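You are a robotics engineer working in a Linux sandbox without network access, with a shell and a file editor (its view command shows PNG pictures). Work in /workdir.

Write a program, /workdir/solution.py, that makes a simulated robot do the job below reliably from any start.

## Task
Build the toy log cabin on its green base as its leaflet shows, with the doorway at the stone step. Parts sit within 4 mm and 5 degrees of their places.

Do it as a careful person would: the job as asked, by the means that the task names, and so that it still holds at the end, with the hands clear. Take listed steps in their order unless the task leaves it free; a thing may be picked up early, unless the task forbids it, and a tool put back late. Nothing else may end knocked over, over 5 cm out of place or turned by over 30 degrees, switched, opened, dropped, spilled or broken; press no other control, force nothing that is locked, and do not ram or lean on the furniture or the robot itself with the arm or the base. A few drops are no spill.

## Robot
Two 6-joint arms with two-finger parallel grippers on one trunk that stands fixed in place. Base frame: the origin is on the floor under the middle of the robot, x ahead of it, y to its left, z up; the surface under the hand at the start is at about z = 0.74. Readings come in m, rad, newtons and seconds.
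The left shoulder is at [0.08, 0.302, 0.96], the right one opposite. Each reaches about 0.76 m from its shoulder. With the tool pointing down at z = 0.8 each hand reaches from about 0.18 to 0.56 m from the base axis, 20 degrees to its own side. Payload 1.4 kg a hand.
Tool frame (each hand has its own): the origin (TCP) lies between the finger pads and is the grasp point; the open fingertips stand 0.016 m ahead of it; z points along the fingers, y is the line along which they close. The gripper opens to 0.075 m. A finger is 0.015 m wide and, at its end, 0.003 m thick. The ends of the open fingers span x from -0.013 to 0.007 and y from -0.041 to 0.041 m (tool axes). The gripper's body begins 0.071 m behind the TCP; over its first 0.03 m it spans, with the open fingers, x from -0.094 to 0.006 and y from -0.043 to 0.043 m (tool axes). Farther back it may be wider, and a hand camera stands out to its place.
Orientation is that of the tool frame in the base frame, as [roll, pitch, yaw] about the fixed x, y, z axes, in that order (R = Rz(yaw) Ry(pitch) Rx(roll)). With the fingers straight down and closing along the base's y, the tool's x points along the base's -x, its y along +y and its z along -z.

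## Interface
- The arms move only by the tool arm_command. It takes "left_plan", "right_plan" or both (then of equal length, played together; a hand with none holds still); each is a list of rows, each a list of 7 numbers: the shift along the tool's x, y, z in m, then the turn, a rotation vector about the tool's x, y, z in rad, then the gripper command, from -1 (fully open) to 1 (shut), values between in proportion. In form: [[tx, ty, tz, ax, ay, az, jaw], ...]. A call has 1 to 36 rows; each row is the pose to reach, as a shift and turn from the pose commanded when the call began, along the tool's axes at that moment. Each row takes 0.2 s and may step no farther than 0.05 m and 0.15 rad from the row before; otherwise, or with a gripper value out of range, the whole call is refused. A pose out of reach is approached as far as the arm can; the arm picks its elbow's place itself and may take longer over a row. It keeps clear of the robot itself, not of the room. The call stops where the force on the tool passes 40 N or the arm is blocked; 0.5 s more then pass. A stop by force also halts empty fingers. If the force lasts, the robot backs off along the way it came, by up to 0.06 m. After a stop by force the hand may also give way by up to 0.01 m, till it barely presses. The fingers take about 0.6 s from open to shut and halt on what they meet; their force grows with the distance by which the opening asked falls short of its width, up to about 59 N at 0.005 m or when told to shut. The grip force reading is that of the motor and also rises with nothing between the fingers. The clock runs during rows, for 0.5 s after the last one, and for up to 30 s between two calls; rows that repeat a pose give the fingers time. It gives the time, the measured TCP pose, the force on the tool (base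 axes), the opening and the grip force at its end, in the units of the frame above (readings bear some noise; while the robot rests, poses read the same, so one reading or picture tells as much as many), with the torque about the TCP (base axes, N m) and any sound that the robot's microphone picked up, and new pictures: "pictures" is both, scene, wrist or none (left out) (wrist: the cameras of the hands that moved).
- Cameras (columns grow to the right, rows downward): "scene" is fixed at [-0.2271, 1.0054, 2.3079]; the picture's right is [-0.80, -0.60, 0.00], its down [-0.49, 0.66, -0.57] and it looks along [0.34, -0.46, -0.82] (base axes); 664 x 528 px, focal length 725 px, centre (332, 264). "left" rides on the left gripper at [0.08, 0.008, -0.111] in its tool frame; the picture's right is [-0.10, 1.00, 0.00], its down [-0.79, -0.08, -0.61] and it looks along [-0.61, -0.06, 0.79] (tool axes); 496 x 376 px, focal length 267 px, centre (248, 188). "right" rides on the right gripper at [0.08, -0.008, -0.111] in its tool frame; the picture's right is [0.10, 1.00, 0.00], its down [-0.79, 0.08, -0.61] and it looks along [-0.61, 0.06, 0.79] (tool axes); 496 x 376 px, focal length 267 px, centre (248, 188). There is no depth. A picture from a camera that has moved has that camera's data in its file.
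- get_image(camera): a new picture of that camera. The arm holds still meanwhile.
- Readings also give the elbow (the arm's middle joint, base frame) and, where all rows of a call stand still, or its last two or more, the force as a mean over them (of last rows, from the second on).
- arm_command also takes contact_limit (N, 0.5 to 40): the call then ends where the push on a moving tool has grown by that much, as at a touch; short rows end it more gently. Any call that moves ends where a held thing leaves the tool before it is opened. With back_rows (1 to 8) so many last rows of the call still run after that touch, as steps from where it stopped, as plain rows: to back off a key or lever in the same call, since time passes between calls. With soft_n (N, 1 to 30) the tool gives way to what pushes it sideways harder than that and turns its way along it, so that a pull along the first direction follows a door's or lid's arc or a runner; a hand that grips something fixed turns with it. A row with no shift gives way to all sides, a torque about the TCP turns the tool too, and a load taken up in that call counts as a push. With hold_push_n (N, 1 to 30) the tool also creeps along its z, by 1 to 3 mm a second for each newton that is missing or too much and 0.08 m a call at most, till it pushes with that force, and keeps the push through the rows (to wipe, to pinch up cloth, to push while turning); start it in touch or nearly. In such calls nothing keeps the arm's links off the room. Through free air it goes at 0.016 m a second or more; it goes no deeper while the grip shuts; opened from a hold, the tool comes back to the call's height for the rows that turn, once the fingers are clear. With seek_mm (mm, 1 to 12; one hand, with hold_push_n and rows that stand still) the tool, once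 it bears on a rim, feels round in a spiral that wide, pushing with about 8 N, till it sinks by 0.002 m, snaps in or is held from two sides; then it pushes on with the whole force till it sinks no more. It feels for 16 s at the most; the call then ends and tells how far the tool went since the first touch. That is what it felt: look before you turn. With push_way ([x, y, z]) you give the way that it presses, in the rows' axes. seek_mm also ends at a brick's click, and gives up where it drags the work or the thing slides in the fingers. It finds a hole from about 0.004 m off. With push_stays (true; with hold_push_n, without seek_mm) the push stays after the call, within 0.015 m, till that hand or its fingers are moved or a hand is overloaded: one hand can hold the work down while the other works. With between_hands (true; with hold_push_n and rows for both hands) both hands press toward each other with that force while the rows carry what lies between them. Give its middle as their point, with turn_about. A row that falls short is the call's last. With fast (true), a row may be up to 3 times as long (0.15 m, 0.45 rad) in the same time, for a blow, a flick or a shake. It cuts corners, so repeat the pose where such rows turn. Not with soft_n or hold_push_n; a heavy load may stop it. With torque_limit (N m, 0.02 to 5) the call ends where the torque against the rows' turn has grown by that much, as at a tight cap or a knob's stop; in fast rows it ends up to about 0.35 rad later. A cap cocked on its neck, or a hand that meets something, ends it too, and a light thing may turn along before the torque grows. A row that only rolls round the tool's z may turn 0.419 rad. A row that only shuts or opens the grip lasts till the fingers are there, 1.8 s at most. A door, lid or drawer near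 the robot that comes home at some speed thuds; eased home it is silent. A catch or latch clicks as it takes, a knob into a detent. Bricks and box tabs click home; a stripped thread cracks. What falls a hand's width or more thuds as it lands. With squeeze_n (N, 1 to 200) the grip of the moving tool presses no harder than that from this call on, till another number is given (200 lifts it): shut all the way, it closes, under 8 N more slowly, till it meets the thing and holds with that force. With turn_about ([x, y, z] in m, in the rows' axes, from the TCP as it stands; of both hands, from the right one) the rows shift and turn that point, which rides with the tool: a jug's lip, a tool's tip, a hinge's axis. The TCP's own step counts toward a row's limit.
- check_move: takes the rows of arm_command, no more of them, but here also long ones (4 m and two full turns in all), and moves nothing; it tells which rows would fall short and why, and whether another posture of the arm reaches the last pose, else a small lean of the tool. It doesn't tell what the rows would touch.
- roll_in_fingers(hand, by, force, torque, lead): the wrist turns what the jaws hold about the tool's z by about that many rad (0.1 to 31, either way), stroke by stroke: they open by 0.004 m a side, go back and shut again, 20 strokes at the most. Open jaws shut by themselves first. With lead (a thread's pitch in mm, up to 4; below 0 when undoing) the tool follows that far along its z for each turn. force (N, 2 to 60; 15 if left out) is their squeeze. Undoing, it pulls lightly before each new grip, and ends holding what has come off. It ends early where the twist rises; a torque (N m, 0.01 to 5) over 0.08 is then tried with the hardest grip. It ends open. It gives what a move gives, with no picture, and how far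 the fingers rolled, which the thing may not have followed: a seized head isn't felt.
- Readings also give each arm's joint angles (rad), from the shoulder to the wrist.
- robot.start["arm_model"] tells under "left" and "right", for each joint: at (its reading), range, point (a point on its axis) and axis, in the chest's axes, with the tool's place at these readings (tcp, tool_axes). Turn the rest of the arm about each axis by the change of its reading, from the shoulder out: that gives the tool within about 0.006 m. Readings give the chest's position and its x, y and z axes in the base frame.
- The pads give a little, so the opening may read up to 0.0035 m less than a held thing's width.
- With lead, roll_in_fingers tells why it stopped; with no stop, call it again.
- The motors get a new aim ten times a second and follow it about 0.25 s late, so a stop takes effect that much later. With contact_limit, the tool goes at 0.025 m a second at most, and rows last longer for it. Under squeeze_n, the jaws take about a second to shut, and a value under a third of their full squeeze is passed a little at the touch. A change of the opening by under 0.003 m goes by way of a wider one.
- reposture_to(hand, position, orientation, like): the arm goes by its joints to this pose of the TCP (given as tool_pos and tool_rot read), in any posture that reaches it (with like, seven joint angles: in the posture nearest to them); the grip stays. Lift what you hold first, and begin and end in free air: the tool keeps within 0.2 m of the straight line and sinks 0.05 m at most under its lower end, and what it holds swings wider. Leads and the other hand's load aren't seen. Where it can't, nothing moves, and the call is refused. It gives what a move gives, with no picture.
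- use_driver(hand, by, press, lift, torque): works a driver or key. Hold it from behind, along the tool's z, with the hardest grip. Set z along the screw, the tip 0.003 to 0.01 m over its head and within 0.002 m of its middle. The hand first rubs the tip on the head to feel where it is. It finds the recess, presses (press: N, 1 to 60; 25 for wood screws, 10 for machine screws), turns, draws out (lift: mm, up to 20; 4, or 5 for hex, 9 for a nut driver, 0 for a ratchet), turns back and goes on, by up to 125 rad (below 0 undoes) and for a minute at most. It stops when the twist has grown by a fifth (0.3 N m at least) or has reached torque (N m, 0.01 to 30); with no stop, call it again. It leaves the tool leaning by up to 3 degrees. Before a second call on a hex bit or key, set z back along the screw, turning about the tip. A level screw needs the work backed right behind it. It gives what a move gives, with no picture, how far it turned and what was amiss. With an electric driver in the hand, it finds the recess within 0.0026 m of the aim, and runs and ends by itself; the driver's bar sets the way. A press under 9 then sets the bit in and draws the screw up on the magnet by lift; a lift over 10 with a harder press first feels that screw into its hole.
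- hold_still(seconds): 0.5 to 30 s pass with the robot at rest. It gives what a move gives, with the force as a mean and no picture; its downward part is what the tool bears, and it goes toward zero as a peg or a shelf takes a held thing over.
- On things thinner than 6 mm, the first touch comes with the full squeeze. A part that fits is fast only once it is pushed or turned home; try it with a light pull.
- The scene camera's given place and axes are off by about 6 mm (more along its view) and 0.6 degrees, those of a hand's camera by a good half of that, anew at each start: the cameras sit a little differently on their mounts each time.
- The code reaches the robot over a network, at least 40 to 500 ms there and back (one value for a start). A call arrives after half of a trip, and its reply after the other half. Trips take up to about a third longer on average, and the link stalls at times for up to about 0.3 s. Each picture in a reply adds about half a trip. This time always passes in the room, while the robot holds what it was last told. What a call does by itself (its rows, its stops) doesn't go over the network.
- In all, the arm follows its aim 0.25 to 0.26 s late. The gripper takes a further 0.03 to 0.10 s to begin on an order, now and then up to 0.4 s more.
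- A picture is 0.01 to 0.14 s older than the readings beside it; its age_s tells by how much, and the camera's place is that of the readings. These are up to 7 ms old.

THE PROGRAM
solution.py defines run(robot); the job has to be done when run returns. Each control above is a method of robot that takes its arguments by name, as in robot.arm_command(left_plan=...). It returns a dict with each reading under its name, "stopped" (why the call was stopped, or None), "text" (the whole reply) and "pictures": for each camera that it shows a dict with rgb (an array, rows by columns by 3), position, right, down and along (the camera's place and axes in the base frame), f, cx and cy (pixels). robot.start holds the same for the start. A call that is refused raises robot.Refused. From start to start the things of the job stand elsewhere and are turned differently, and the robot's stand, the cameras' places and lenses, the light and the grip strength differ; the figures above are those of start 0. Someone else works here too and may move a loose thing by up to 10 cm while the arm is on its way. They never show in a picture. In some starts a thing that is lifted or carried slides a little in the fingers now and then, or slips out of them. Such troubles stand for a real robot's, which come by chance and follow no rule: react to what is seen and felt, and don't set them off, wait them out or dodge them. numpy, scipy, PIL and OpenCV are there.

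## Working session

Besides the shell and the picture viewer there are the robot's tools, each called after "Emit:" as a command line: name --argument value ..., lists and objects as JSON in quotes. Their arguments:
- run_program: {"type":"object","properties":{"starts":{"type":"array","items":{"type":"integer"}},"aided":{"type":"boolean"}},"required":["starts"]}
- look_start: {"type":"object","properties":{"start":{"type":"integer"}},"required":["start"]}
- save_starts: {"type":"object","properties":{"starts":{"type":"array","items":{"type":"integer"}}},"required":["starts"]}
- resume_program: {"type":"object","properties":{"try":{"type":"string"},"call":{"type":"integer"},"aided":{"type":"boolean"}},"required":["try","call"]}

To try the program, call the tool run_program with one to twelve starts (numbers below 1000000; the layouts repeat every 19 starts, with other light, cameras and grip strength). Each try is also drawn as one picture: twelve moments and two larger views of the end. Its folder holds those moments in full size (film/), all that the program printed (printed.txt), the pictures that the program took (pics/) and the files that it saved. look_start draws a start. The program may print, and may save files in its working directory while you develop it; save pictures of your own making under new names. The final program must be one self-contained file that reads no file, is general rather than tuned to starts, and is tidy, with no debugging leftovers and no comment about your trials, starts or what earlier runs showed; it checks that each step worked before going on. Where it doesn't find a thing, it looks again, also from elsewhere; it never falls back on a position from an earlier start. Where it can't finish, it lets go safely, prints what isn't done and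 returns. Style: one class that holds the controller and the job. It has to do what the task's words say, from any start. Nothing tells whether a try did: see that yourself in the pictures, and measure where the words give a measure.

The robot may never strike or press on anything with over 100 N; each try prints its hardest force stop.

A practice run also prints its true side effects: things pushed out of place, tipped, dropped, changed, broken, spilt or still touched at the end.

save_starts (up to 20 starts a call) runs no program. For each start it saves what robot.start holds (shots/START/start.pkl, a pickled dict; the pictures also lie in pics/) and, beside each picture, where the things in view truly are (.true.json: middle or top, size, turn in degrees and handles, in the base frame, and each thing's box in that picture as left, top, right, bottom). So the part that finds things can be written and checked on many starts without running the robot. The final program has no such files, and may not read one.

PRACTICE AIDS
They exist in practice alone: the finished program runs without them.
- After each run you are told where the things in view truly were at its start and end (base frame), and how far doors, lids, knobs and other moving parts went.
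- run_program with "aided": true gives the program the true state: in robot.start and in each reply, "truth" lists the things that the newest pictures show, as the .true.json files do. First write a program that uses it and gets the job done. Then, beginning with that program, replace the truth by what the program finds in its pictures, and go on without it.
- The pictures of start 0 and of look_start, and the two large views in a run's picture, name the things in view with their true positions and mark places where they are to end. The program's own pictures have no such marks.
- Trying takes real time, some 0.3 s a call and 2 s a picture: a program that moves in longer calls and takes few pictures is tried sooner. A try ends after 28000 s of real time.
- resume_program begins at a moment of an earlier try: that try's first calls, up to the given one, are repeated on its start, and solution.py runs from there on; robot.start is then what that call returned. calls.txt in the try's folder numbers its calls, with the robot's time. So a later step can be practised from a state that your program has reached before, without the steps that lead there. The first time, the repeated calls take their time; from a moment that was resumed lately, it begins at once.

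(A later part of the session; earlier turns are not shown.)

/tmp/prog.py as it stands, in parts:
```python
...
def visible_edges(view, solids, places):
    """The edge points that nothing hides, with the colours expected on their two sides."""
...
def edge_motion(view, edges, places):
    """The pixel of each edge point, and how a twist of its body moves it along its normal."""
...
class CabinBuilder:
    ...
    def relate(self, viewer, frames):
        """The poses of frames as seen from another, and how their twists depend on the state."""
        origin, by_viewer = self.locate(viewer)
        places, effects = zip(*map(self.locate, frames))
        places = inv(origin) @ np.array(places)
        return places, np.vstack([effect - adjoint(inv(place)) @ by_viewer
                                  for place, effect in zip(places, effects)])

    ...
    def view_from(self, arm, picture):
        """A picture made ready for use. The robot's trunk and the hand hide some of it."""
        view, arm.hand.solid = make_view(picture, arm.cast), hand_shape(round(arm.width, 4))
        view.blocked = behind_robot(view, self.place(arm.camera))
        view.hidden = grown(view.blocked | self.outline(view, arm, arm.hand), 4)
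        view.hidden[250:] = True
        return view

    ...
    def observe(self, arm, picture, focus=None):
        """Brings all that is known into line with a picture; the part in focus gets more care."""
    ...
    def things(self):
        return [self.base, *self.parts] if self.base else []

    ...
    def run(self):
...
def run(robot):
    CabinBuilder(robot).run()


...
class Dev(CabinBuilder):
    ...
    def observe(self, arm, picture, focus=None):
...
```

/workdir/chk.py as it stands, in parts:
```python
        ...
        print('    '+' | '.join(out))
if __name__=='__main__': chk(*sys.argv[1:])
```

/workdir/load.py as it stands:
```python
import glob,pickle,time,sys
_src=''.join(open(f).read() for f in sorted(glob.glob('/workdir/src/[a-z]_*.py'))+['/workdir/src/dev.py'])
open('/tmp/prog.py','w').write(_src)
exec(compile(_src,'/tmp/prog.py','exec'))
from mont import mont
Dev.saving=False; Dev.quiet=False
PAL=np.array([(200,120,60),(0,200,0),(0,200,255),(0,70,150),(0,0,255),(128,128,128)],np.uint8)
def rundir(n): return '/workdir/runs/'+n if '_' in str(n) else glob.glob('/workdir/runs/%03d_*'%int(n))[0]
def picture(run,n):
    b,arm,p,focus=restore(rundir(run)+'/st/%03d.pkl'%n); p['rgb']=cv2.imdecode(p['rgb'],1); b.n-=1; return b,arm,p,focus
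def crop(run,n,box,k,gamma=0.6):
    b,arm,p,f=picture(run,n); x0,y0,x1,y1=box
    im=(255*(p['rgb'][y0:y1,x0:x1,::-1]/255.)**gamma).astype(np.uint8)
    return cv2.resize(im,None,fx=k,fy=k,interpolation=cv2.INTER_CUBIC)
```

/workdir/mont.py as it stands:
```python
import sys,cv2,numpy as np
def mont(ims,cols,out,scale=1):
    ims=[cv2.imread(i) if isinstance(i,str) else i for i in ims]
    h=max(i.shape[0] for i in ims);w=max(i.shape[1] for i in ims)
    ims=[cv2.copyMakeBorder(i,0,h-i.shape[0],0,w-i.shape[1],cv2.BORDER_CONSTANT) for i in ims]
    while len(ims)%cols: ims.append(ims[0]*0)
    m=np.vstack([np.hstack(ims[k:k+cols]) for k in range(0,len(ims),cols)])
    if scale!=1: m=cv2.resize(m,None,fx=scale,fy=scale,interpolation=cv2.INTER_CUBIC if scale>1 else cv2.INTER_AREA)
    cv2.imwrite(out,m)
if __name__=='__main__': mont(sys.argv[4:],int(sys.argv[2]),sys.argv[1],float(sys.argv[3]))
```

View /workdir/v/a.png

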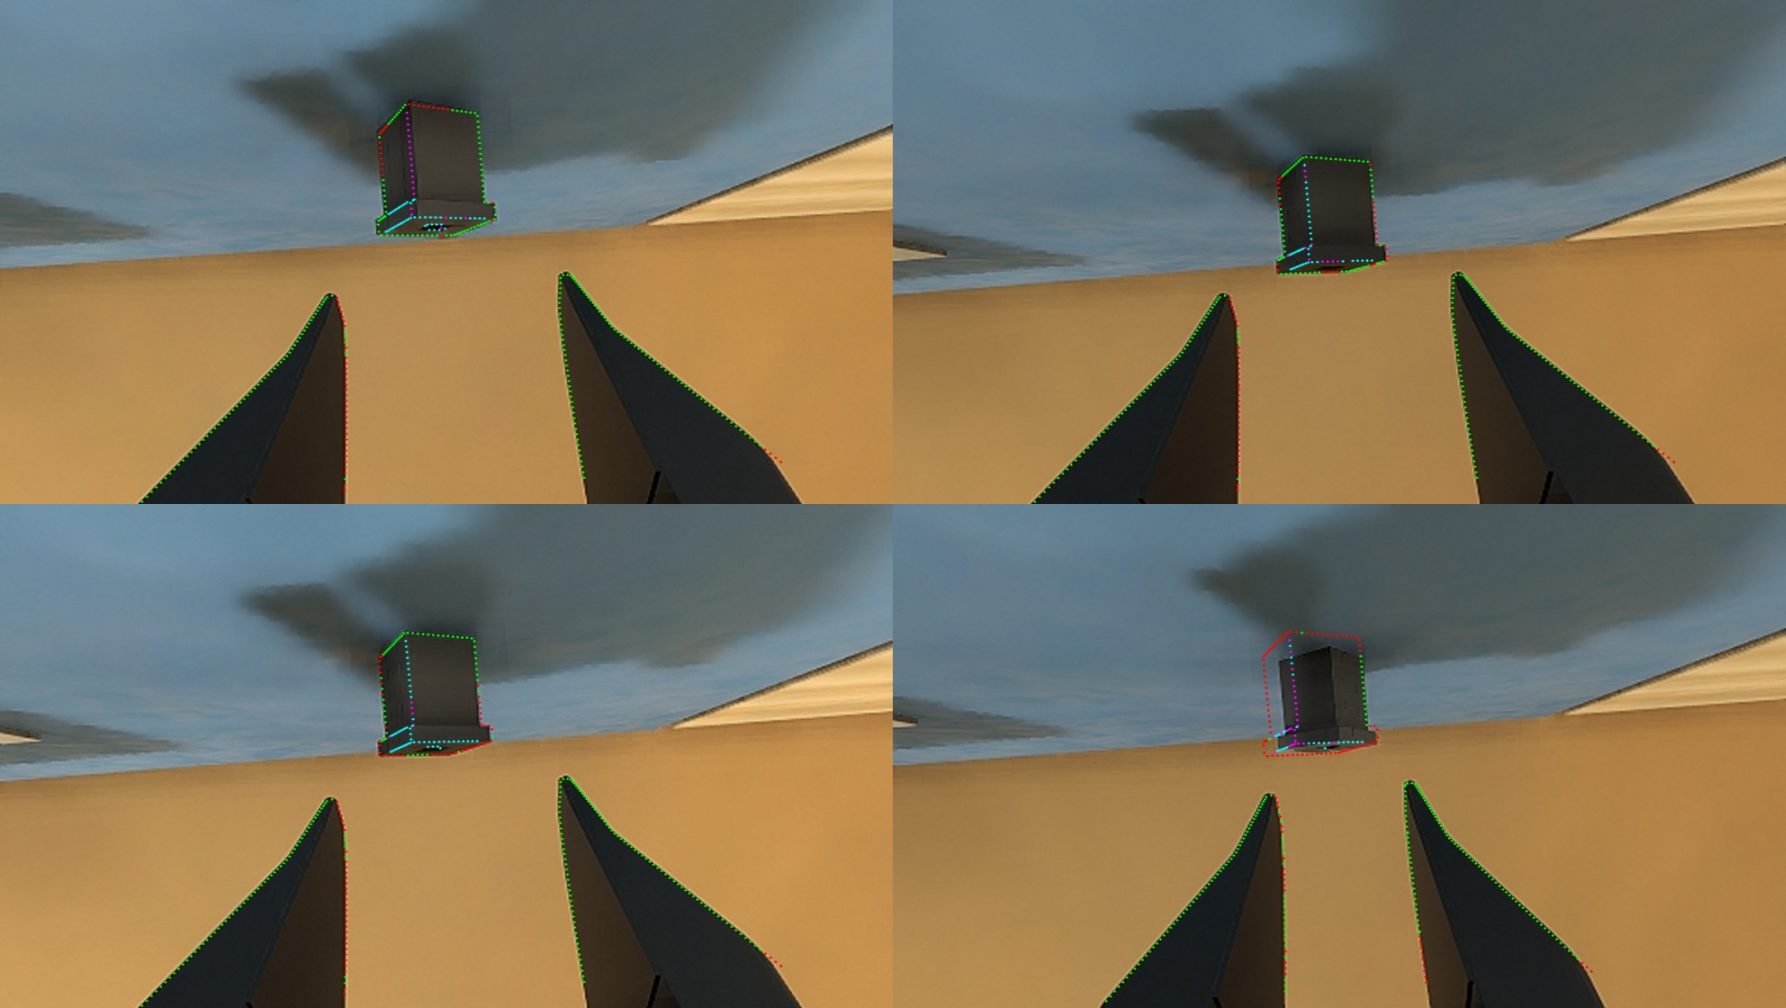

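```bash
cd /workdir; sed -n '/^c572 .* plan/,/^c586/p' runs/015_start20/log.txt | cut -c1-170 | head -50; cat sw0.py
```

```text
c572 p195 plan chimney left 14.6 [0.764, 0.345] (-7, 0, 0, 55, 0, 15) [0.31, -0.24]
c572 p195 travel 1 0
c573 p195 drive 17 [ 1  1 -1  1 -1 -1] [  0.4   3.4 -18.5   7.9  -0.6  -3.6] 
c573 p196 fit han:0.54 chi:0.57
c573 p196 refit chimney 0.54 95.0 92.0 [-0.   0.1 -0.  -0.  -0.  -0.6]
c573 p196 refit chimney 0.52 105.0 92.0 [-0.   0.1 -0.  -0.4 -0.  -3. ]
c573 p196 refit chimney 0.53 106.0 92.0 [-1.3  0.3  0.  -0.4 -0.  -3. ]
c573 p196 refit chimney 0.54 107.0 92.0 [ 1.2 -0.1 -0.  -0.4 -0.  -3. ]
c573 p196 seen left 1.0s [-1.2  0.4 -0.3 -0.1 -0.2 -0.1]
c573 p196 miss [6.7 0.3 2.7 3.  0.5 2.1] [1.  0.1 0.4 1.  0.2 0.7]
c573 p196 miss [6.7 0.3 2.7 3.  0.5 2.1] [1.  0.1 0.4 1.  0.2 0.7]
c573 p196 miss [24.9  0.3 15.2  3.   0.5  2.1] [10.   0.2 10.1  1.5  0.2  1.1]
c574 p196 drive 6 [-1  1  0 -1 -1 -1] [  4.1 -14.4   0.  -11.4   5.8   1.2] 
c574 p196 miss [ 2.5  2.   1.6  0.2  0.2 -0.1] [ 1.   1.   1.1  0.1  0.1 -0. ]
c574 p196 miss [ 2.5  2.   1.6  0.2  0.2 -0.1] [ 1.   1.   1.1  0.1  0.1 -0. ]
c575 p196 gripped 25.2 of 26.0
c576 p196 drive 6 [ 1 -1 -1  1  1  1] [  1.6 -14.6  16.1 -26.1   4.6  -1.5] 
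c576 p197 fit han:0.4 chi:0.21/0.1
c576 p197 refit chimney 0.3 15.0 19.0 [ 8.8 -0.3  1.9 -0.1  0.5  0.1]
c576 p197 refit chimney 0.13 24.0 19.0 [-1.6 -0.2  1.  -0.2 -3.7  0.1]
c576 p197 refit chimney 0.15 25.0 19.0 [-5.5 -0.2  1.5 -0.1 -1.7  0.1]
c576 p197 refit chimney 0.22 18.0 19.0 [ 4.7  0.1 -0.2 -0.1 -5.   0. ]
c576 p197 refit chimney 0.09 3.0 19.0 [ 1.4  0.3  5.  -0.3  0.4 -0.1]
c576 p197 refit chimney 0.17 13.0 19.0 [-13.9  -0.3   1.7  -0.   -1.1   0.2]
c576 p197 refit chimney 0.16 24.0 19.0 [12.9 -0.2 -2.7 -0.2 -1.8  0.1]
c576 p197 seen left 1.4s [ 0. -0.  0. -0.  0. -0.] held [-0.5 -0.  -0.8 -0.  -0.4  0. ]
c576 p197 travel 27 32
c577 p197 drive 36 [ 1  1  1 -1  1  1] [  9.8  18.9 -11.1  19.8   4.9   8.1] 
c577 p198 fit han:0.26 chi:0.53/0.04
c577 p198 seen left 0.3s [-0. -0. -0. -0. -0. -0.] held [ 0.2 -0.5  1.1  0.2 -0.1  0.2]
c577 p198 miss [ 6.9  5.1 -0.3 -0.3 -2.7 -0.1] [ 4.4  3.2 -0.1 -0.1 -0.9 -0. ]
c577 p198 miss [ 6.9  5.1 -0.3 -0.3 -2.7 -0.1] [ 4.4  3.2 -0.1 -0.1 -0.9 -0. ]
c578 p198 drive 2 [ 0  1  0 -1  1  1] [ 0.   5.4 -0.  19.4 -5.2 -1.3] 
c578 p198 miss [ 5.   1.6  6.5 -0.6 -2.2 -1.7] [ 1.8  1.2  1.6 -0.2 -0.5 -0.2]
c579 p198 drive 2 [ 0 -1  0 -1  1  1] [ 0.   3.6  0.   8.9 -1.4  3.7] 
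c579 p198 miss [ 2.3  0.5  3.1 -0.5 -1.4 -2.6] [ 0.8  0.4  0.8 -0.1 -0.4 -0.3]
c580 p198 drive 1 [0 0 0 0 0 0] [ 0.  0.  0. -0.  0. -0.] 
c580 p199 fit han:0.33 chi:0.56/0.05
c580 p199 seen left 0.3s [-0. -0. -0. -0. -0. -0.] held [ 0.4 -0.5  0.8  0.1  0.4  0.2]
c580 p199 miss [ 1.7  1.9  2.8 -0.4 -1.8 -2.4] [ 0.5  1.3  0.7 -0.1 -0.5 -0.3]
c580 p199 miss [ 1.7  1.9  2.8 -0.4 -1.8 -2.4] [ 0.5  1.3  0.7 -0.1 -0.5 -0.3]
c581 p199 drive 2 [0 1 0 0 0 0] [ 0. -8. -0.  0. -0. -0.] 
c582 p199 drive 2 [0 1 0 0 0 0] [ 0.  -6.4 -0.  -0.   0.  -0. ] 
c583 p199 drive 2 [0 1 0 0 0 0] [-0.  -9.4 -0.  -0.  -0.  -0. ] 
c584 p199 drive 1 [0 0 0 0 0 0] [-0. -0.  0. -0. -0.  0.] 
c584 p200 fit han:0.4 chi:0.62/0.05
c584 p200 seen left 0.3s [-0. -0. -0.  0. -0. -0.] held [ 0.6 -0.4  0.8  0.1  0.4  0.2]
c584 p200 lower [-0.1 -3.1  2.3  0.4  1.3  2.2] 0.62
c586 p200 drive 5 [-1 -1 -1  1 -1 -1] [ -2.3  -1.3   2.8 -14.7  -1.   -1.8] 
import pickle,re,sys,numpy as np
rows=[]
for run in sys.argv[1:]:
    c={n:(f,kw,r) for n,f,kw,r in pickle.load(open('runs/%s/calls.pkl'%run,'rb'))}
    for l in open('runs/%s/log.txt'%run):
        m=re.match(r'c(\d+) p(\d+) seen (\w+) \S+ \[([^\]]*)\]',l)
        if m and int(m[2])>8:
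            n=int(m[1]); f,kw,r=c[n]; t=np.array(m[4].split(),float)
            if f!='arm_command': continue
            plan=np.array(kw[m[3]+'_plan']); q=r[m[3]+'_joint angles']
            rows.append((q[3],len(plan),np.linalg.norm(t[:3]),np.linalg.norm(t[3:]),np.linalg.norm(r[m[3]+'_contact_force']),n,int(run.split('start')[1])))
R=np.array(rows); np.set_printoptions(precision=2,suppress=True,linewidth=200)
for lo,hi in ((0,.5),(.5,.6),(.6,.7),(.7,.8),(.8,1),(1,1.3),(1.3,3)):
    for name,k in (('long',R[:,1]>8),('short',R[:,1]<=8)):
        k=k&(R[:,0]>lo)&(R[:,0]<=hi)
        if k.any(): print(lo,hi,name,k.sum(),'mm 50/90/max',np.percentile(R[k,2],[50,90,100]),'deg',np.percentile(R[k,3],[50,90,100]),'force',np.percentile(R[k,4],[50,90,100]))
print(R[R[:,2]>6])
```

```bash
cd /workdir; for s in 0 22 20 12 4 25; do echo == $s; awk '/ plan chimney.*seat 17/{f=1} f' runs/015_start$s/log.txt | grep -E ' (plan|lower|seated|gripped|centre) ' | cut -c1-130 | head -42; done
```

```text
== 0
c370 p157 plan chimney left 4.1 [0.603, 0.577] (0, 0, 0, 40, 0, 0) seat 17
c376 p158 gripped 25.4 of 26.0
c387 p163 lower [ 0.6  0.2 13.7 -0.9 -0.5 -0.8] 0.49
c394 p166 lower [ 0.2  0.7 13.6 -1.3 -0.3 -1.6] 0.49
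c414 p171 lower [ 1.3  0.6 13.6 -1.7 -0.2 -2.9] 0.48
c431 p176 lower [ 1.7  0.9 13.5 -3.8  0.6 -0.8] 0.51
c442 p180 lower [ 0.6  0.1 13.7 -0.7 -0.2 -0.6] 0.54
c455 p184 lower [ 0.6  0.6 13.8 -1.3 -0.9 -0.4] 0.51
c466 p188 lower [ 1.2  0.4 13.6 -1.3 -0.8 -1.9] 0.51
c478 p191 lower [-0.3  1.1 13.4 -2.7  1.4 -0.6] 0.5
c484 p195 lower [-1.   1.1  1.  -0.   0.5 -0.6] 0.97
c487 p197 seated roof panel [-0.9  2.5 -1.   0.1 -0.1 -0.1] [0.8, 0.578] 0.9
c488 p198 seated roof panel [ 0.2 -1.5  1.8 -0.4  0.2 -0.4] [1.35, 0.708] 0.78
c488 p198 plan chimney left 2.0 [0.391, 0.28] (0, 0, 0, 0, 0, 0) seat 17
c491 p199 gripped 25.1 of 26.0
c503 p204 lower [ 0.9 -0.4  8.3 -1.8 -2.2  0.6] 0.87
c509 p206 lower [ 0.4 -0.   0.6  0.  -0.2  0.6] 0.9
c509 p206 centre [-2.  -1.4 -0.  -0.   0.  -0.6]
c511 p207 centre [-0.7 -0.9 -0.  -0.   0.   0.5]
c513 p208 seated roof panel [-2.   2.3 -0.8 -0.1 -0.2 -0.3] [0.618, 0.795] 0.72
c513 p208 seated roof panel [ 1.4 -1.8  0.5  0.  -0.4 -0. ] [-0.381, 0.223] 0.79
c513 p208 seated chimney [ 0.6  0.5  1.  -0.9  0.1 -0.5] [1.] 0.9
== 22
c372 p169 plan chimney left 0.8 [0.295, 0.228] (0, 0, 0, -20, 0, 0) seat 17
c376 p170 gripped 25.1 of 26.0
c406 p176 lower [-9.3 -0.2 19.8  1.   2.5 -3.2] 0.87
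c460 p185 lower [-7.3 -1.2 18.9  3.4  3.1 -2.3] 0.8
c514 p194 lower [-10.3  -1.5  20.5   4.8   5.   -5.2] 0.8
c543 p199 lower [-6.2 -4.  18.8  6.5  1.8 -3. ] 0.8
c572 p204 lower [-9.3 -5.  21.5  7.5  0.9 -1.7] 0.82
c605 p212 lower [1.1 0.9 1.5 0.3 0.5 0.3] 0.9
c608 p214 seated roof panel [-2.2  0.3 -0.7  1.4 -0.2 -0.8] [-1.039, 0.119] 0.74
c609 p215 seated roof panel [-3.  -0.4 -0.9  0.6 -0.2 -0.7] [-0.818, -1.135] 0.82
c609 p215 plan chimney right 0.3 [0.311, 0.039] (0, 0, 0, 20, 0, 0) seat 17
c613 p216 gripped 25.4 of 26.0
c631 p221 lower [-0.8 -1.4 17.4 -2.3  2.4  1.8] 0.74
c639 p224 lower [-1.6 -0.9 17.3 -2.1  2.  -0.1] 0.77
c647 p227 lower [-1.2 -0.6 17.1 -2.   1.4  2.1] 0.85
c656 p230 lower [-1.2 -0.3 16.8 -1.7  0.8  1.4] 0.9
c663 p233 lower [-0.6 -0.9 16.7 -1.6  0.6  0.9] 0.86
c672 p237 lower [-0.7 -0.6 16.5 -1.4  0.2  0. ] 0.92
c681 p241 lower [-0.2 -0.9 16.3 -1.8 -0.2 -1.1] 0.85
c692 p245 lower [-1.2  0.2 16.1 -1.9 -0.5 -0.8] 0.91
c700 p249 lower [ 0.  -0.3  1.2 -1.3 -0.3  0.1] 0.8
c703 p251 seated roof panel [-2.3 -0.8 -0.8  0.1  0.5 -0.8] [-0.562, -0.735] 0.8
c704 p252 seated roof panel [-2.7 -0.7  0.1  0.2 -0.5 -0.5] [0.12, 0.299] 0.89
c704 p252 plan chimney right 2.3 [0.51, -0.32] (0, 0, 0, 20, 0, 0) seat 17
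c708 p253 gripped 25.4 of 26.0
c718 p257 lower [-0.3 -0.5 15.2  1.8  0.3  1.2] 0.77
c723 p259 lower [-0.6 -0.7 15.1  1.8  0.3  1.1] 0.79
c728 p261 lower [-0.4 -0.8 15.1  1.7  0.4  1.2] 0.8
c735 p264 lower [ 0.4 -0.  13.8  1.7 -0.1  0.9] 0.7
c744 p267 lower [ 1.4  1.3  3.4  2.5 -1.3 -1.4] 1.0
c761 p271 lower [ 0.7 -0.   2.6  1.7 -1.  -4. ] 0.96
c761 p271 centre [ 1.2  4.1 -0.  -0.   0.   4.2]
c763 p272 centre [ 1.   1.9 -0.  -0.   0.  -0.8]
c765 p273 centre [ 1.2  0.6 -0.  -0.   0.   0.2]
c769 p275 seated roof panel [-0.3 -3.5 -0.8 -0.3  0.2 -0.8] [-0.784, -0.73] 0.73
c769 p275 seated roof panel [-1.2 -0.3  2.8 -0.4 -0.6 -0.7] [3.001, 3.735] 0.98
c769 p275 seated chimney [-1.1 -0.8  2.7 -0.2 -0.6  1.6] [0.2] 0.87
c770 p276 seated roof panel [-1.1 -0.4  2.4 -0.7 -0.8 -0.5] [2.429, 3.444] 0.84
c770 p276 plan chimney right 5.6 [0.47, -0.012] (0, 0, 0, 20, 0, 0) [0.35, -0.24]
c774 p277 gripped 25.5 of 26.0
c782 p281 lower [-1.7  1.3  1.6 -0.  -0.9 -0.8] 0.73
c784 p282 plan roof panel right 3.7 [0.507, -0.018] (0, 0, 90, 50, 0, 0) seat 15
== 20
c586 p201 plan chimney right 0.0 [0.308, -0.242] (0, 0, 0, 10, 0, 0) seat 17
c591 p202 gripped 25.7 of 26.0
c603 p207 lower [ 0.5  0.7 14.6 -1.5 -0.4 -1.9] 0.81
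c612 p210 lower [ 0.8  0.4 14.3 -2.3 -0.1 -0.3] 0.84
c636 p215 lower [ 1.   0.4 14.5 -3.1  0.4  2.3] 0.83
c655 p220 lower [ 1.3  0.7 14.5 -3.8  1.6  1.9] 0.84
c681 p225 lower [-0.9 -0.2  6.1 -5.6  2.9  0.1] 0.96
c705 p229 lower [-0.4  0.4  3.3 -5.6  2.5 -0.9] 0.94
c705 p229 centre [ 0.6 -2.  -0.   0.  -0.   1.1]
c707 p230 centre [ 0.5 -0.7 -0.   0.  -0.  -0.5]
c709 p231 seated roof panel [-0.3 -0.4  0.4 -0.1 -0.4 -0.8] [-0.07, 0.038] 0.7
c709 p231 seated roof panel [ 1.5 -1.1 -0.6 -0.3  0.3 -0.4] [-0.065, 0.026] 0.57
c709 p231 seated chimney [-0.3  0.6  2.3  0.5  0.1  0.2] [2.8] 0.95
c710 p232 seated chimney [0.1 0.3 1.9 0.  0.4 0. ] [2.4] 0.83
== 12
c385 p164 plan chimney left 0.3 [0.554, 0.472] (0, 0, 0, 20, 0, 0) seat 17
c389 p165 gripped 25.3 of 26.0
c401 p170 lower [-0.1  0.1  7.4 -2.1  0.3 -0.6] 0.8
c412 p172 lower [ 0.4  0.7  3.  -2.3  1.5 -1.6] 0.89
c425 p176 lower [-0.7 -0.4  7.2 -3.8  2.5 -1.1] 0.8
c442 p180 lower [-0.7 -0.3  1.5 -4.1  2.3 -2.4] 0.89
c442 p180 centre [-0.7  0.5 -0.   0.  -0.   2.4]
c444 p181 seated roof panel [-0.3  0.5 -0.   0.2 -0.2 -0.2] [0.145, 0.209] 0.73
c444 p181 seated roof panel [ 0.6  0.2  0.2  0.1 -0.4  0.1] [-0.096, 0.355] 0.81
c444 p181 seated chimney [ 0.7  0.3  1.3 -0.1  0.6 -1.5] [1.3] 0.81
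== 4
c407 p177 plan chimney right 1.0 [0.279, 0.208] (0, 0, 0, 30, 0, 0) seat 17
c416 p179 gripped 25.8 of 26.0
c431 p185 lower [ 0.2 -0.3 11.7  0.5  1.2 -1.7] 0.46
c438 p188 lower [-5.4 -0.2 13.5 -0.4  3.6 -0.1] 0.47
c454 p192 lower [-2.  -0.5  6.1 -0.6  3.8 -1. ] 0.77
c459 p194 lower [-0.9  0.4  1.6  0.5  1.  -0.9] 0.62
c459 p194 centre [ 0.1 -1.1 -0.  -0.  -0.   0.8]
c461 p195 seated roof panel [ 0.6  0.3  0.5 -0.  -0.  -0.1] [0.988, 1.116] 0.87
c461 p195 seated roof panel [-0.1  0.6  0.3  0.3  0.1  0.1] [-0.043, -0.242] 0.8
c462 p196 seated chimney [ 0.3  0.5  1.6 -0.2  1.1 -0.9] [1.6] 0.9
== 25
c473 p205 plan chimney left 1.4 [0.637, 0.25] (0, 0, 0, 30, 0, 0) seat 17
c475 p206 plan chimney left 3.4 [0.637, 0.25] (0, 0, 0, 30, 0, 0) seat 17
c476 p207 plan chimney left 1.4 [0.633, 0.253] (0, 0, 0, 30, 0, 0) seat 17
c481 p209 gripped 25.9 of 26.0
c494 p215 lower [0.4 0.4 6.5 1.6 1.6 0.1] 0.87
c500 p217 lower [ 0.7  0.   2.5  1.8  1.1 -2.5] 0.83
c500 p217 centre [-0.6 -0.3 -0.  -0.  -0.   2.5]
c502 p218 seated roof panel [-0.1  0.1 -0.4  0.3  0.6  0.9] [-0.045, -0.113] 0.79
c502 p218 seated roof panel [-0.2  0.5  0.  -0.1 -0.3  1. ] [0.074, -0.421] 0.85
c502 p218 seated chimney [ 0.4  0.3  1.9  1.5 -0.2 -2.4] [2.4] 0.9
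```

```bash
cd /workdir; cat > cv.py <<'E'
from load import *
# cv.py out cols box k run:n ...  crops with raw + fitted overlay
def pair(run,n,box,k):
    b,arm,p,f=picture(run,n); b.quiet=True; b.first=None; b.observe(arm,p,f); s=b.first if len(sys.argv)<0 else None
    v=b.view_from(arm,p); bodies=[arm.hand]+b.things(); places=b.relate(arm.camera,bodies)[0]
    e=visible_edges(v,[x.solid for x in bodies],places); px=edge_motion(v,e,places)[0]
    x0,y0,x1,y1=box; im=(255*(p['rgb'][y0:y1,x0:x1,::-1]/255.)**.55).astype(np.uint8); im=cv2.resize(im,None,fx=k,fy=k,interpolation=cv2.INTER_CUBIC); raw=im.copy()
    for q,i in zip(px,e.body): cv2.circle(im,tuple((((q-(x0,y0))*k-.5)*8).astype(int).tolist()),10,(0,255,0) if bodies[i] is arm.held else (255,255,0),-1,cv2.LINE_AA,3)
    cv2.putText(raw,'%s %d'%(run[-7:],n),(5,20),0,.6,(255,255,255),1)
    return [raw,im]
if __name__=='__main__':
    box=eval(sys.argv[2]); ims=[]
    for a in sys.argv[4:]:
        r,n=a.split(':'); ims+=pair(r,int(n),box,float(sys.argv[3]))
    mont(ims,int(sys.argv[1]),'v/a.png',1)
E
python3 cv.py 4 '(170,50,330,190)' 3 015_start0:163 015_start0:195 015_start22:221 015_start22:249 015_start22:257 015_start22:267 015_start20:207 015_start20:229
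```

```text
(no output)
```

View /workdir/v/a.png

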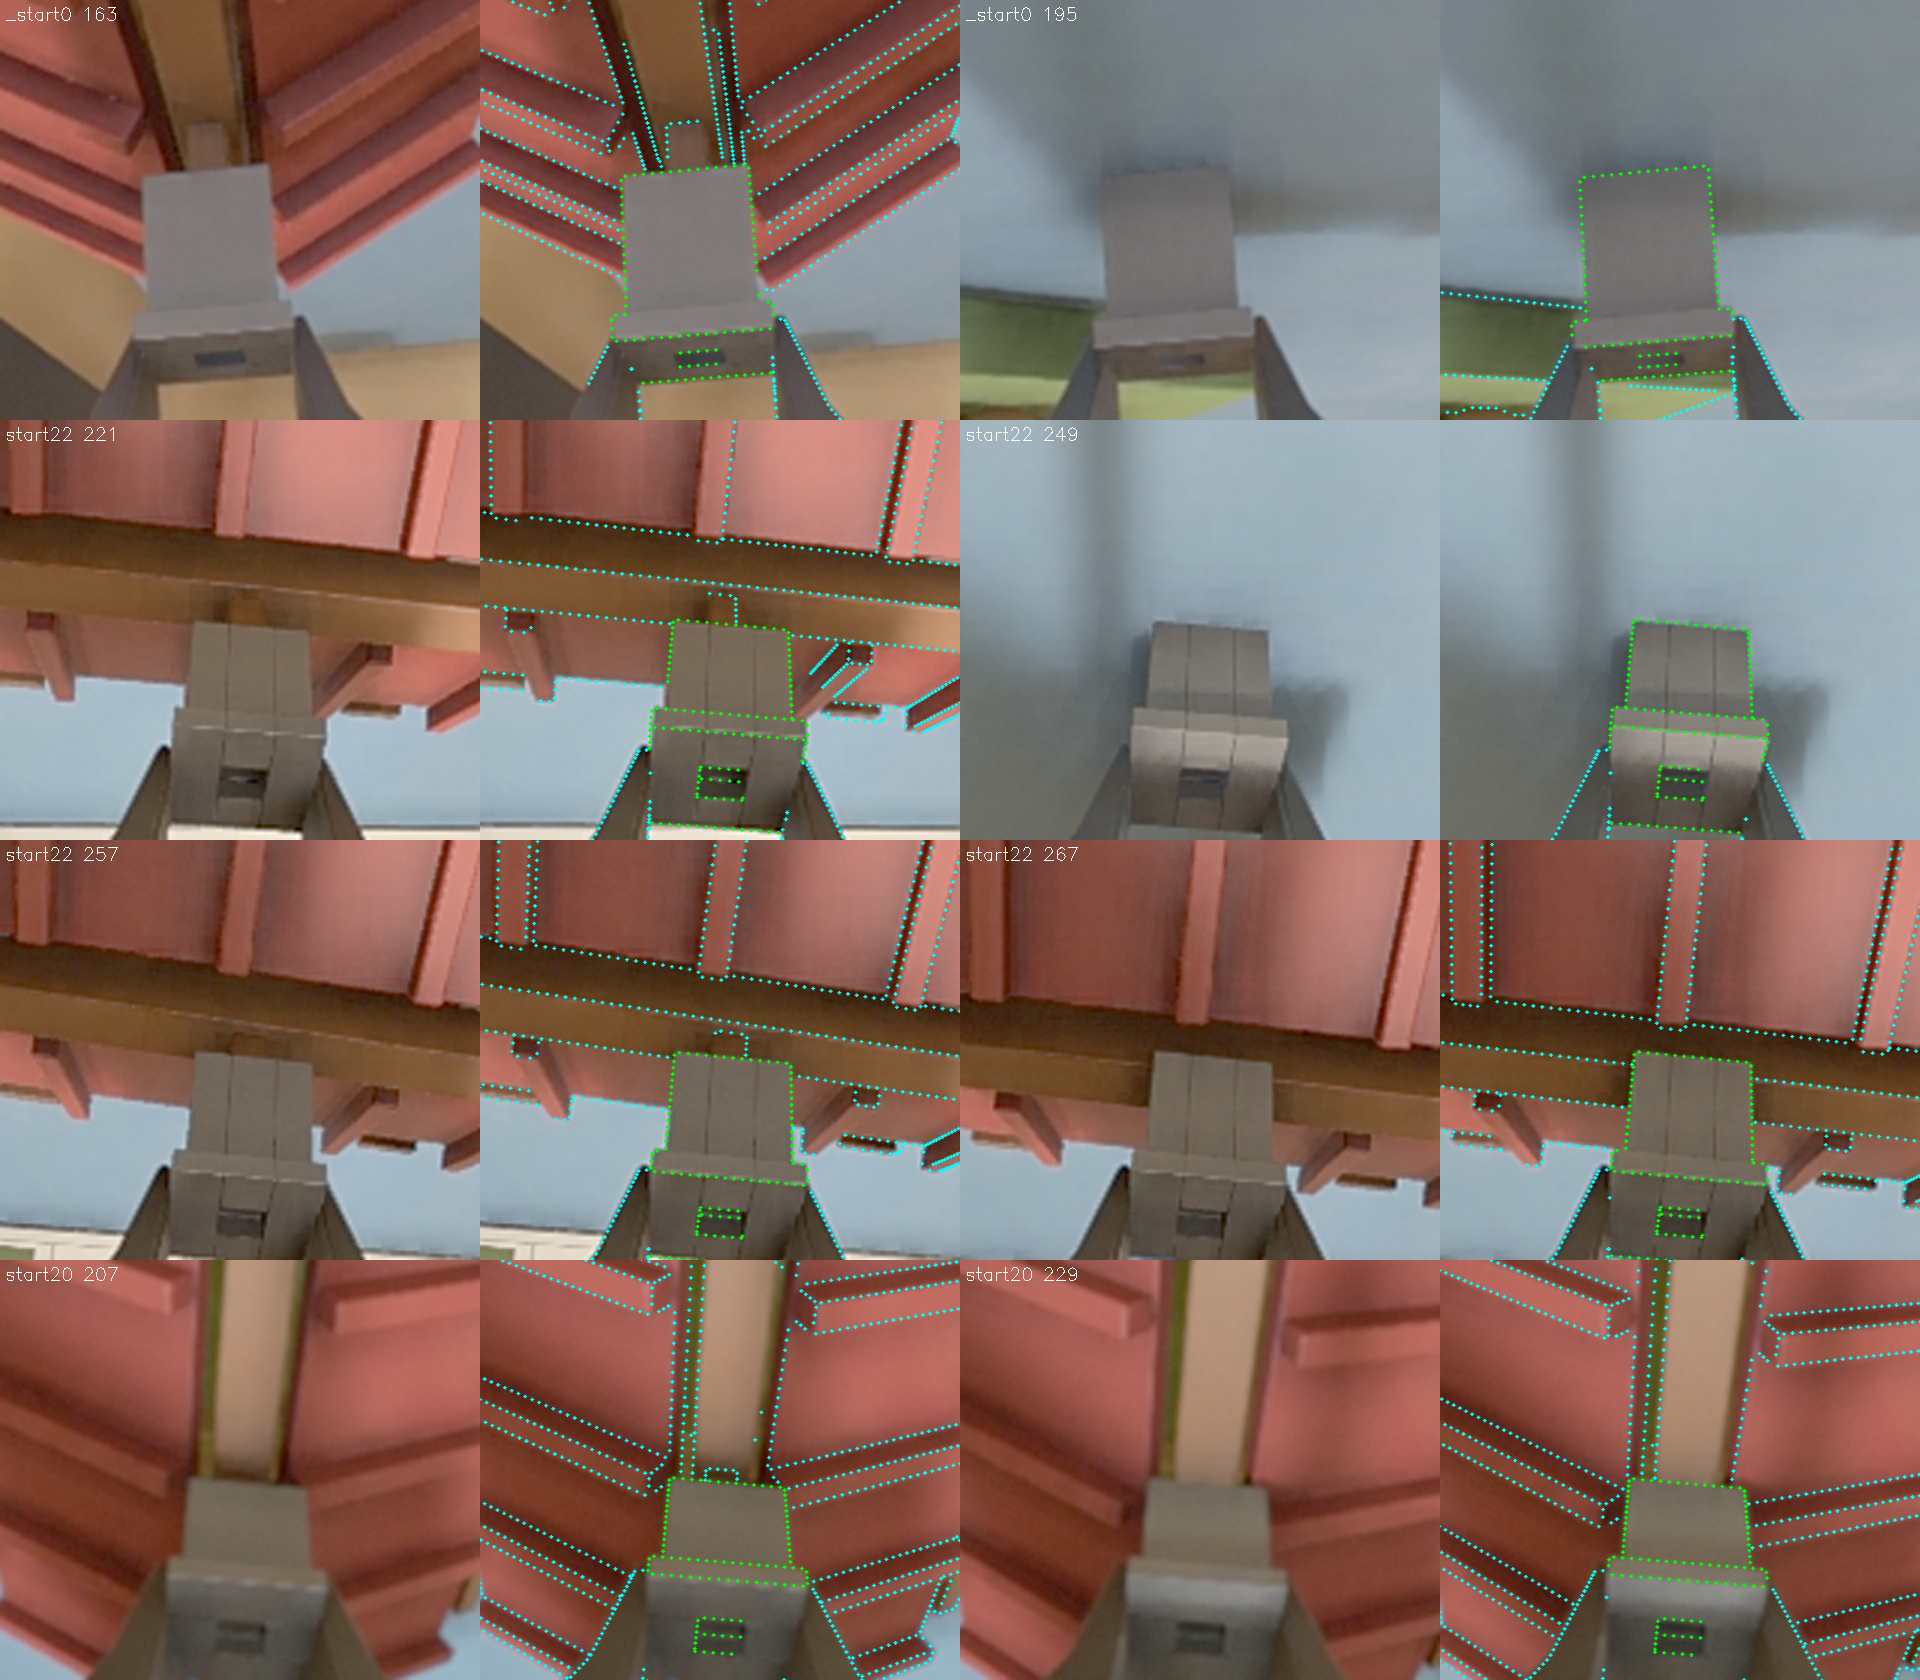

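```bash
cd /workdir; sed -n '/^c609 .* plan/,/^c640/p' runs/015_start22/log.txt | grep -v ' miss ' | cut -c1-230; python3 -c "
from load import *
d='runs/015_start22/st/%03d.jpg'
mont([d%i for i in (218,221,257,267)],2,'v/a.png',1)"
```

```text
c609 p215 plan chimney right 0.3 [0.311, 0.039] (0, 0, 0, 20, 0, 0) seat 17
c609 p215 travel 1 0
c610 p215 drive 19 [-1 -1  1  1  1  1] [-1.  -1.6 -1.1  5.6 -4.3 -2. ] 
c610 p215 travel 3 0
c611 p215 drive 20 [ 1  1  1 -1 -1 -1] [ 3.1  6.6  6.5 -0.2 -2.2 -5.3] 
c611 p216 fit han:0.54 bas:0.4 roo:0.53 med:0.88/0.05 sho:0.82/0.06 lon:0.3 sho:0.61/0.29 med:0.9 gab:0.41 chi:0.88/0.06
c611 p216 seen right 1.1s [ 1.6  0.7  0.4 -0.2  0.3 -0.2]
c612 p216 drive 5 [ 0  1  0 -1  1  1] [ 0.  -1.6 -0.  -6.3 -2.3 -1.3] 
c613 p216 gripped 25.4 of 26.0
c614 p216 drive 5 [-1 -1 -1  1 -1 -1] [-0.  -2.6  6.4 -6.8 -0.6 -1.9] 
c614 p217 fit han:0.67 bas:0.73 roo:0.76 med:0.93/0.09 sho:0.87/0.18 lon:1.0 sho:0.64/0.38 med:0.84 gab:0.41 chi:0.98
c614 p217 seen right 1.1s [-0.2  0.4 -0.4  0.   0.1 -0. ] held [ 0.8  0.2 -0.3  0.3 -1.1  0.2]
c614 p217 travel 6 0
c615 p217 drive 23 [-1  1  1 -1  1  1] [-3.  -4.2 26.5 -1.9 -3.3 -3.1] 
c615 p218 fit han:0.71 bas:0.0 roo:0.76 med:0.0 med:0.0 roo:0.86 lon:0.0 lon:0.0 sho:0.0 lon:0.0 lon:0.0 sho:0.0 med:0.0 rid:0.33 gab:0.21 med:0.0 gab:0.32 chi:0.45
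c615 p218 refit chimney 0.15 18.0 59.0 [-4.7 -0.3 10.9  0.1  3.8 -0.1]
c615 p218 refit chimney 0.68 107.0 59.0 [-2.3 -0.1 -2.2 -0.   3.6 -0. ]
c615 p218 refit chimney 0.26 38.0 107.0 [-3.9 -0.3  0.7  0.5 -1.2  0. ]
c615 p218 seen right 3.8s [ 1.5  1.4 -1.   0.1 -0.1 -0.1] held [-2.3 -0.1 -2.2 -0.   3.6 -0. ]
c616 p218 drive 2 [ 0  1  0 -1  0  1] [ 0.  -4.6 -0.  16.2 -0.  -0.5] 
c617 p218 drive 2 [ 0  1  0 -1  0 -1] [-0.  -4.7 -0.  11.9 -0.  -5.1] 
c618 p218 drive 2 [ 0  1  0 -1  0  1] [ 0.  -4.2 -0.  11.1  0.  -6.7] 
c619 p218 drive 2 [ 0  1  0 -1  0  1] [ 0.  -4.9  0.   9.3  0.  -2.4] 
c620 p218 drive 2 [ 0  1  0 -1  0  1] [-0.  -4.6 -0.   8.5 -0.  -3.1] 
c621 p218 drive 2 [0 0 0 0 1 1] [ -0.   -0.    0.    0.   -2.5 -13.2] 
c622 p218 drive 2 [ 0  0  0 -1 -1 -1] [ 0.  -0.   0.  -4.5 -0.1  7.5] 
c623 p218 drive 1 [0 0 0 0 0 0] [ 0. -0.  0. -0.  0. -0.] 
c623 p219 fit han:0.58 bas:0.0 roo:0.6 med:0.0 med:0.0 roo:0.84 lon:0.0 lon:0.0 sho:0.0 lon:0.0 lon:0.0 med:0.0 rid:0.28 gab:0.25 med:0.0 gab:0.32 chi:0.74
c623 p219 seen right 1.2s [ 0.9 -0.   0.1  0.1  0.  -0.1] held [-0.4  0.  -0.1 -0.   0.8  0. ]
c624 p219 drive 2 [-1  1  0  0 -1 -1] [ 0.4 -3.8  0.  -0.  -3.2  2.7] 
c625 p219 drive 2 [ 0  0  0  0  0 -1] [ 0.  -0.   0.  -0.  -0.   3.6] 
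c626 p219 drive 2 [ 0  1  0  0  0 -1] [ 0.  -3.  -0.   0.  -0.  -0.8] 
c627 p219 drive 1 [0 0 0 0 0 0] [-0. -0.  0. -0.  0. -0.] 
c627 p220 fit han:0.64 bas:0.0 roo:0.6 med:0.0 med:0.0 roo:0.86 lon:0.0 lon:0.0 sho:0.0 lon:0.0 lon:0.0 med:0.0 rid:0.29 gab:0.26 med:0.0 gab:0.32 chi:0.81
c627 p220 seen right 1.1s [ 0.5  0.2 -0.3  0.1 -0.  -0. ] held [-0.3 -0.  -0.1  0.1  0.7  0. ]
c628 p220 drive 4 [0 1 0 0 0 0] [  0.  -16.1  -0.    0.   -0.   -0. ] 
c629 p220 drive 4 [0 1 0 0 0 0] [  0.  -19.6  -0.    0.   -0.    0. ] 
c630 p220 drive 4 [0 1 0 0 0 0] [ -0.  -20.6  -0.    0.    0.    0. ] 
c631 p220 drive 1 [0 0 0 0 0 0] [-0. -0. -0.  0. -0.  0.] 
c631 p221 fit han:0.72 bas:0.0 roo:0.63 med:0.0 med:0.0 roo:0.85 lon:0.0 lon:0.0 sho:0.0 lon:0.0 lon:0.0 med:0.0 rid:0.32 gab:0.28 med:0.0 gab:0.32 chi:0.74
c631 p221 seen right 1.2s [ 0.4 -0.5 -0.1  0.1  0.1 -0.1] held [-0.3 -0.  -0.1  0.1  0.6  0.1]
c631 p221 lower [-0.8 -1.4 17.4 -2.3  2.4  1.8] 0.74
c632 p221 drive 4 [ 0  1 -1  1  0  0] [ 0.   6.7 -1.2 -1.2  0.  -0. ] 
c632 p222 fit han:0.76 bas:0.0 roo:0.63 med:0.0 med:0.0 roo:0.85 lon:0.0 lon:0.0 sho:0.0 lon:0.0 lon:0.0 med:0.0 rid:0.32 gab:0.31 med:0.0 gab:0.35 chi:0.75
c632 p222 seen right 1.2s [ 0.1 -0.1 -0.   0.   0.   0. ] held [-0.3 -0.1 -0.1  0.2  0.6  0. ]
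c633 p222 drive 2 [ 0  1  0  0  0 -1] [-0.  -3.9  0.  -0.  -0.  -3.4] 
c634 p222 drive 2 [0 1 0 1 1 1] [-0.  -2.5 -0.   0.3 -1.3 -2.3] 
c635 p222 drive 1 [0 0 0 0 0 0] [ 0. -0.  0. -0.  0.  0.] 
c635 p223 fit han:0.74 bas:0.0 roo:0.66 med:0.0 med:0.0 roo:0.82 lon:0.0 lon:0.0 sho:0.0 lon:0.0 lon:0.0 med:0.0 rid:0.31 gab:0.22 med:0.0 gab:0.35 chi:0.77
c635 p223 seen right 1.9s [0.3 0.1 0.2 0.  0.  0. ] held [-0.3 -0.  -0.2  0.1  0.6  0. ]
c636 p223 drive 4 [0 1 0 0 0 0] [ -0.  -16.1  -0.    0.   -0.   -0. ] 
c637 p223 drive 4 [0 1 0 0 0 0] [ -0.  -20.9  -0.   -0.    0.    0. ] 
c638 p223 drive 4 [0 1 0 0 0 0] [  0.  -19.6  -0.    0.    0.   -0. ] 
c639 p223 drive 1 [0 0 0 0 0 0] [-0. -0.  0. -0.  0. -0.] 
c639 p224 fit han:0.63 bas:0.0 roo:0.65 med:0.0 med:0.0 roo:0.82 lon:0.0 lon:0.0 sho:0.0 lon:0.0 lon:0.0 med:0.0 rid:0.31 gab:0.24 med:0.0 gab:0.35 chi:0.77
c639 p224 seen right 1.3s [-0.1 -0.1 -0.3  0.  -0.   0. ] held [-0.3 -0.1 -0.2  0.1  0.4 -0. ]
c639 p224 lower [-1.6 -0.9 17.3 -2.1  2.  -0.1] 0.77
c640 p224 drive 4 [ 0  1 -1  1  0  0] [ 0.   2.6  5.3 -5.   0.   0. ] 
```

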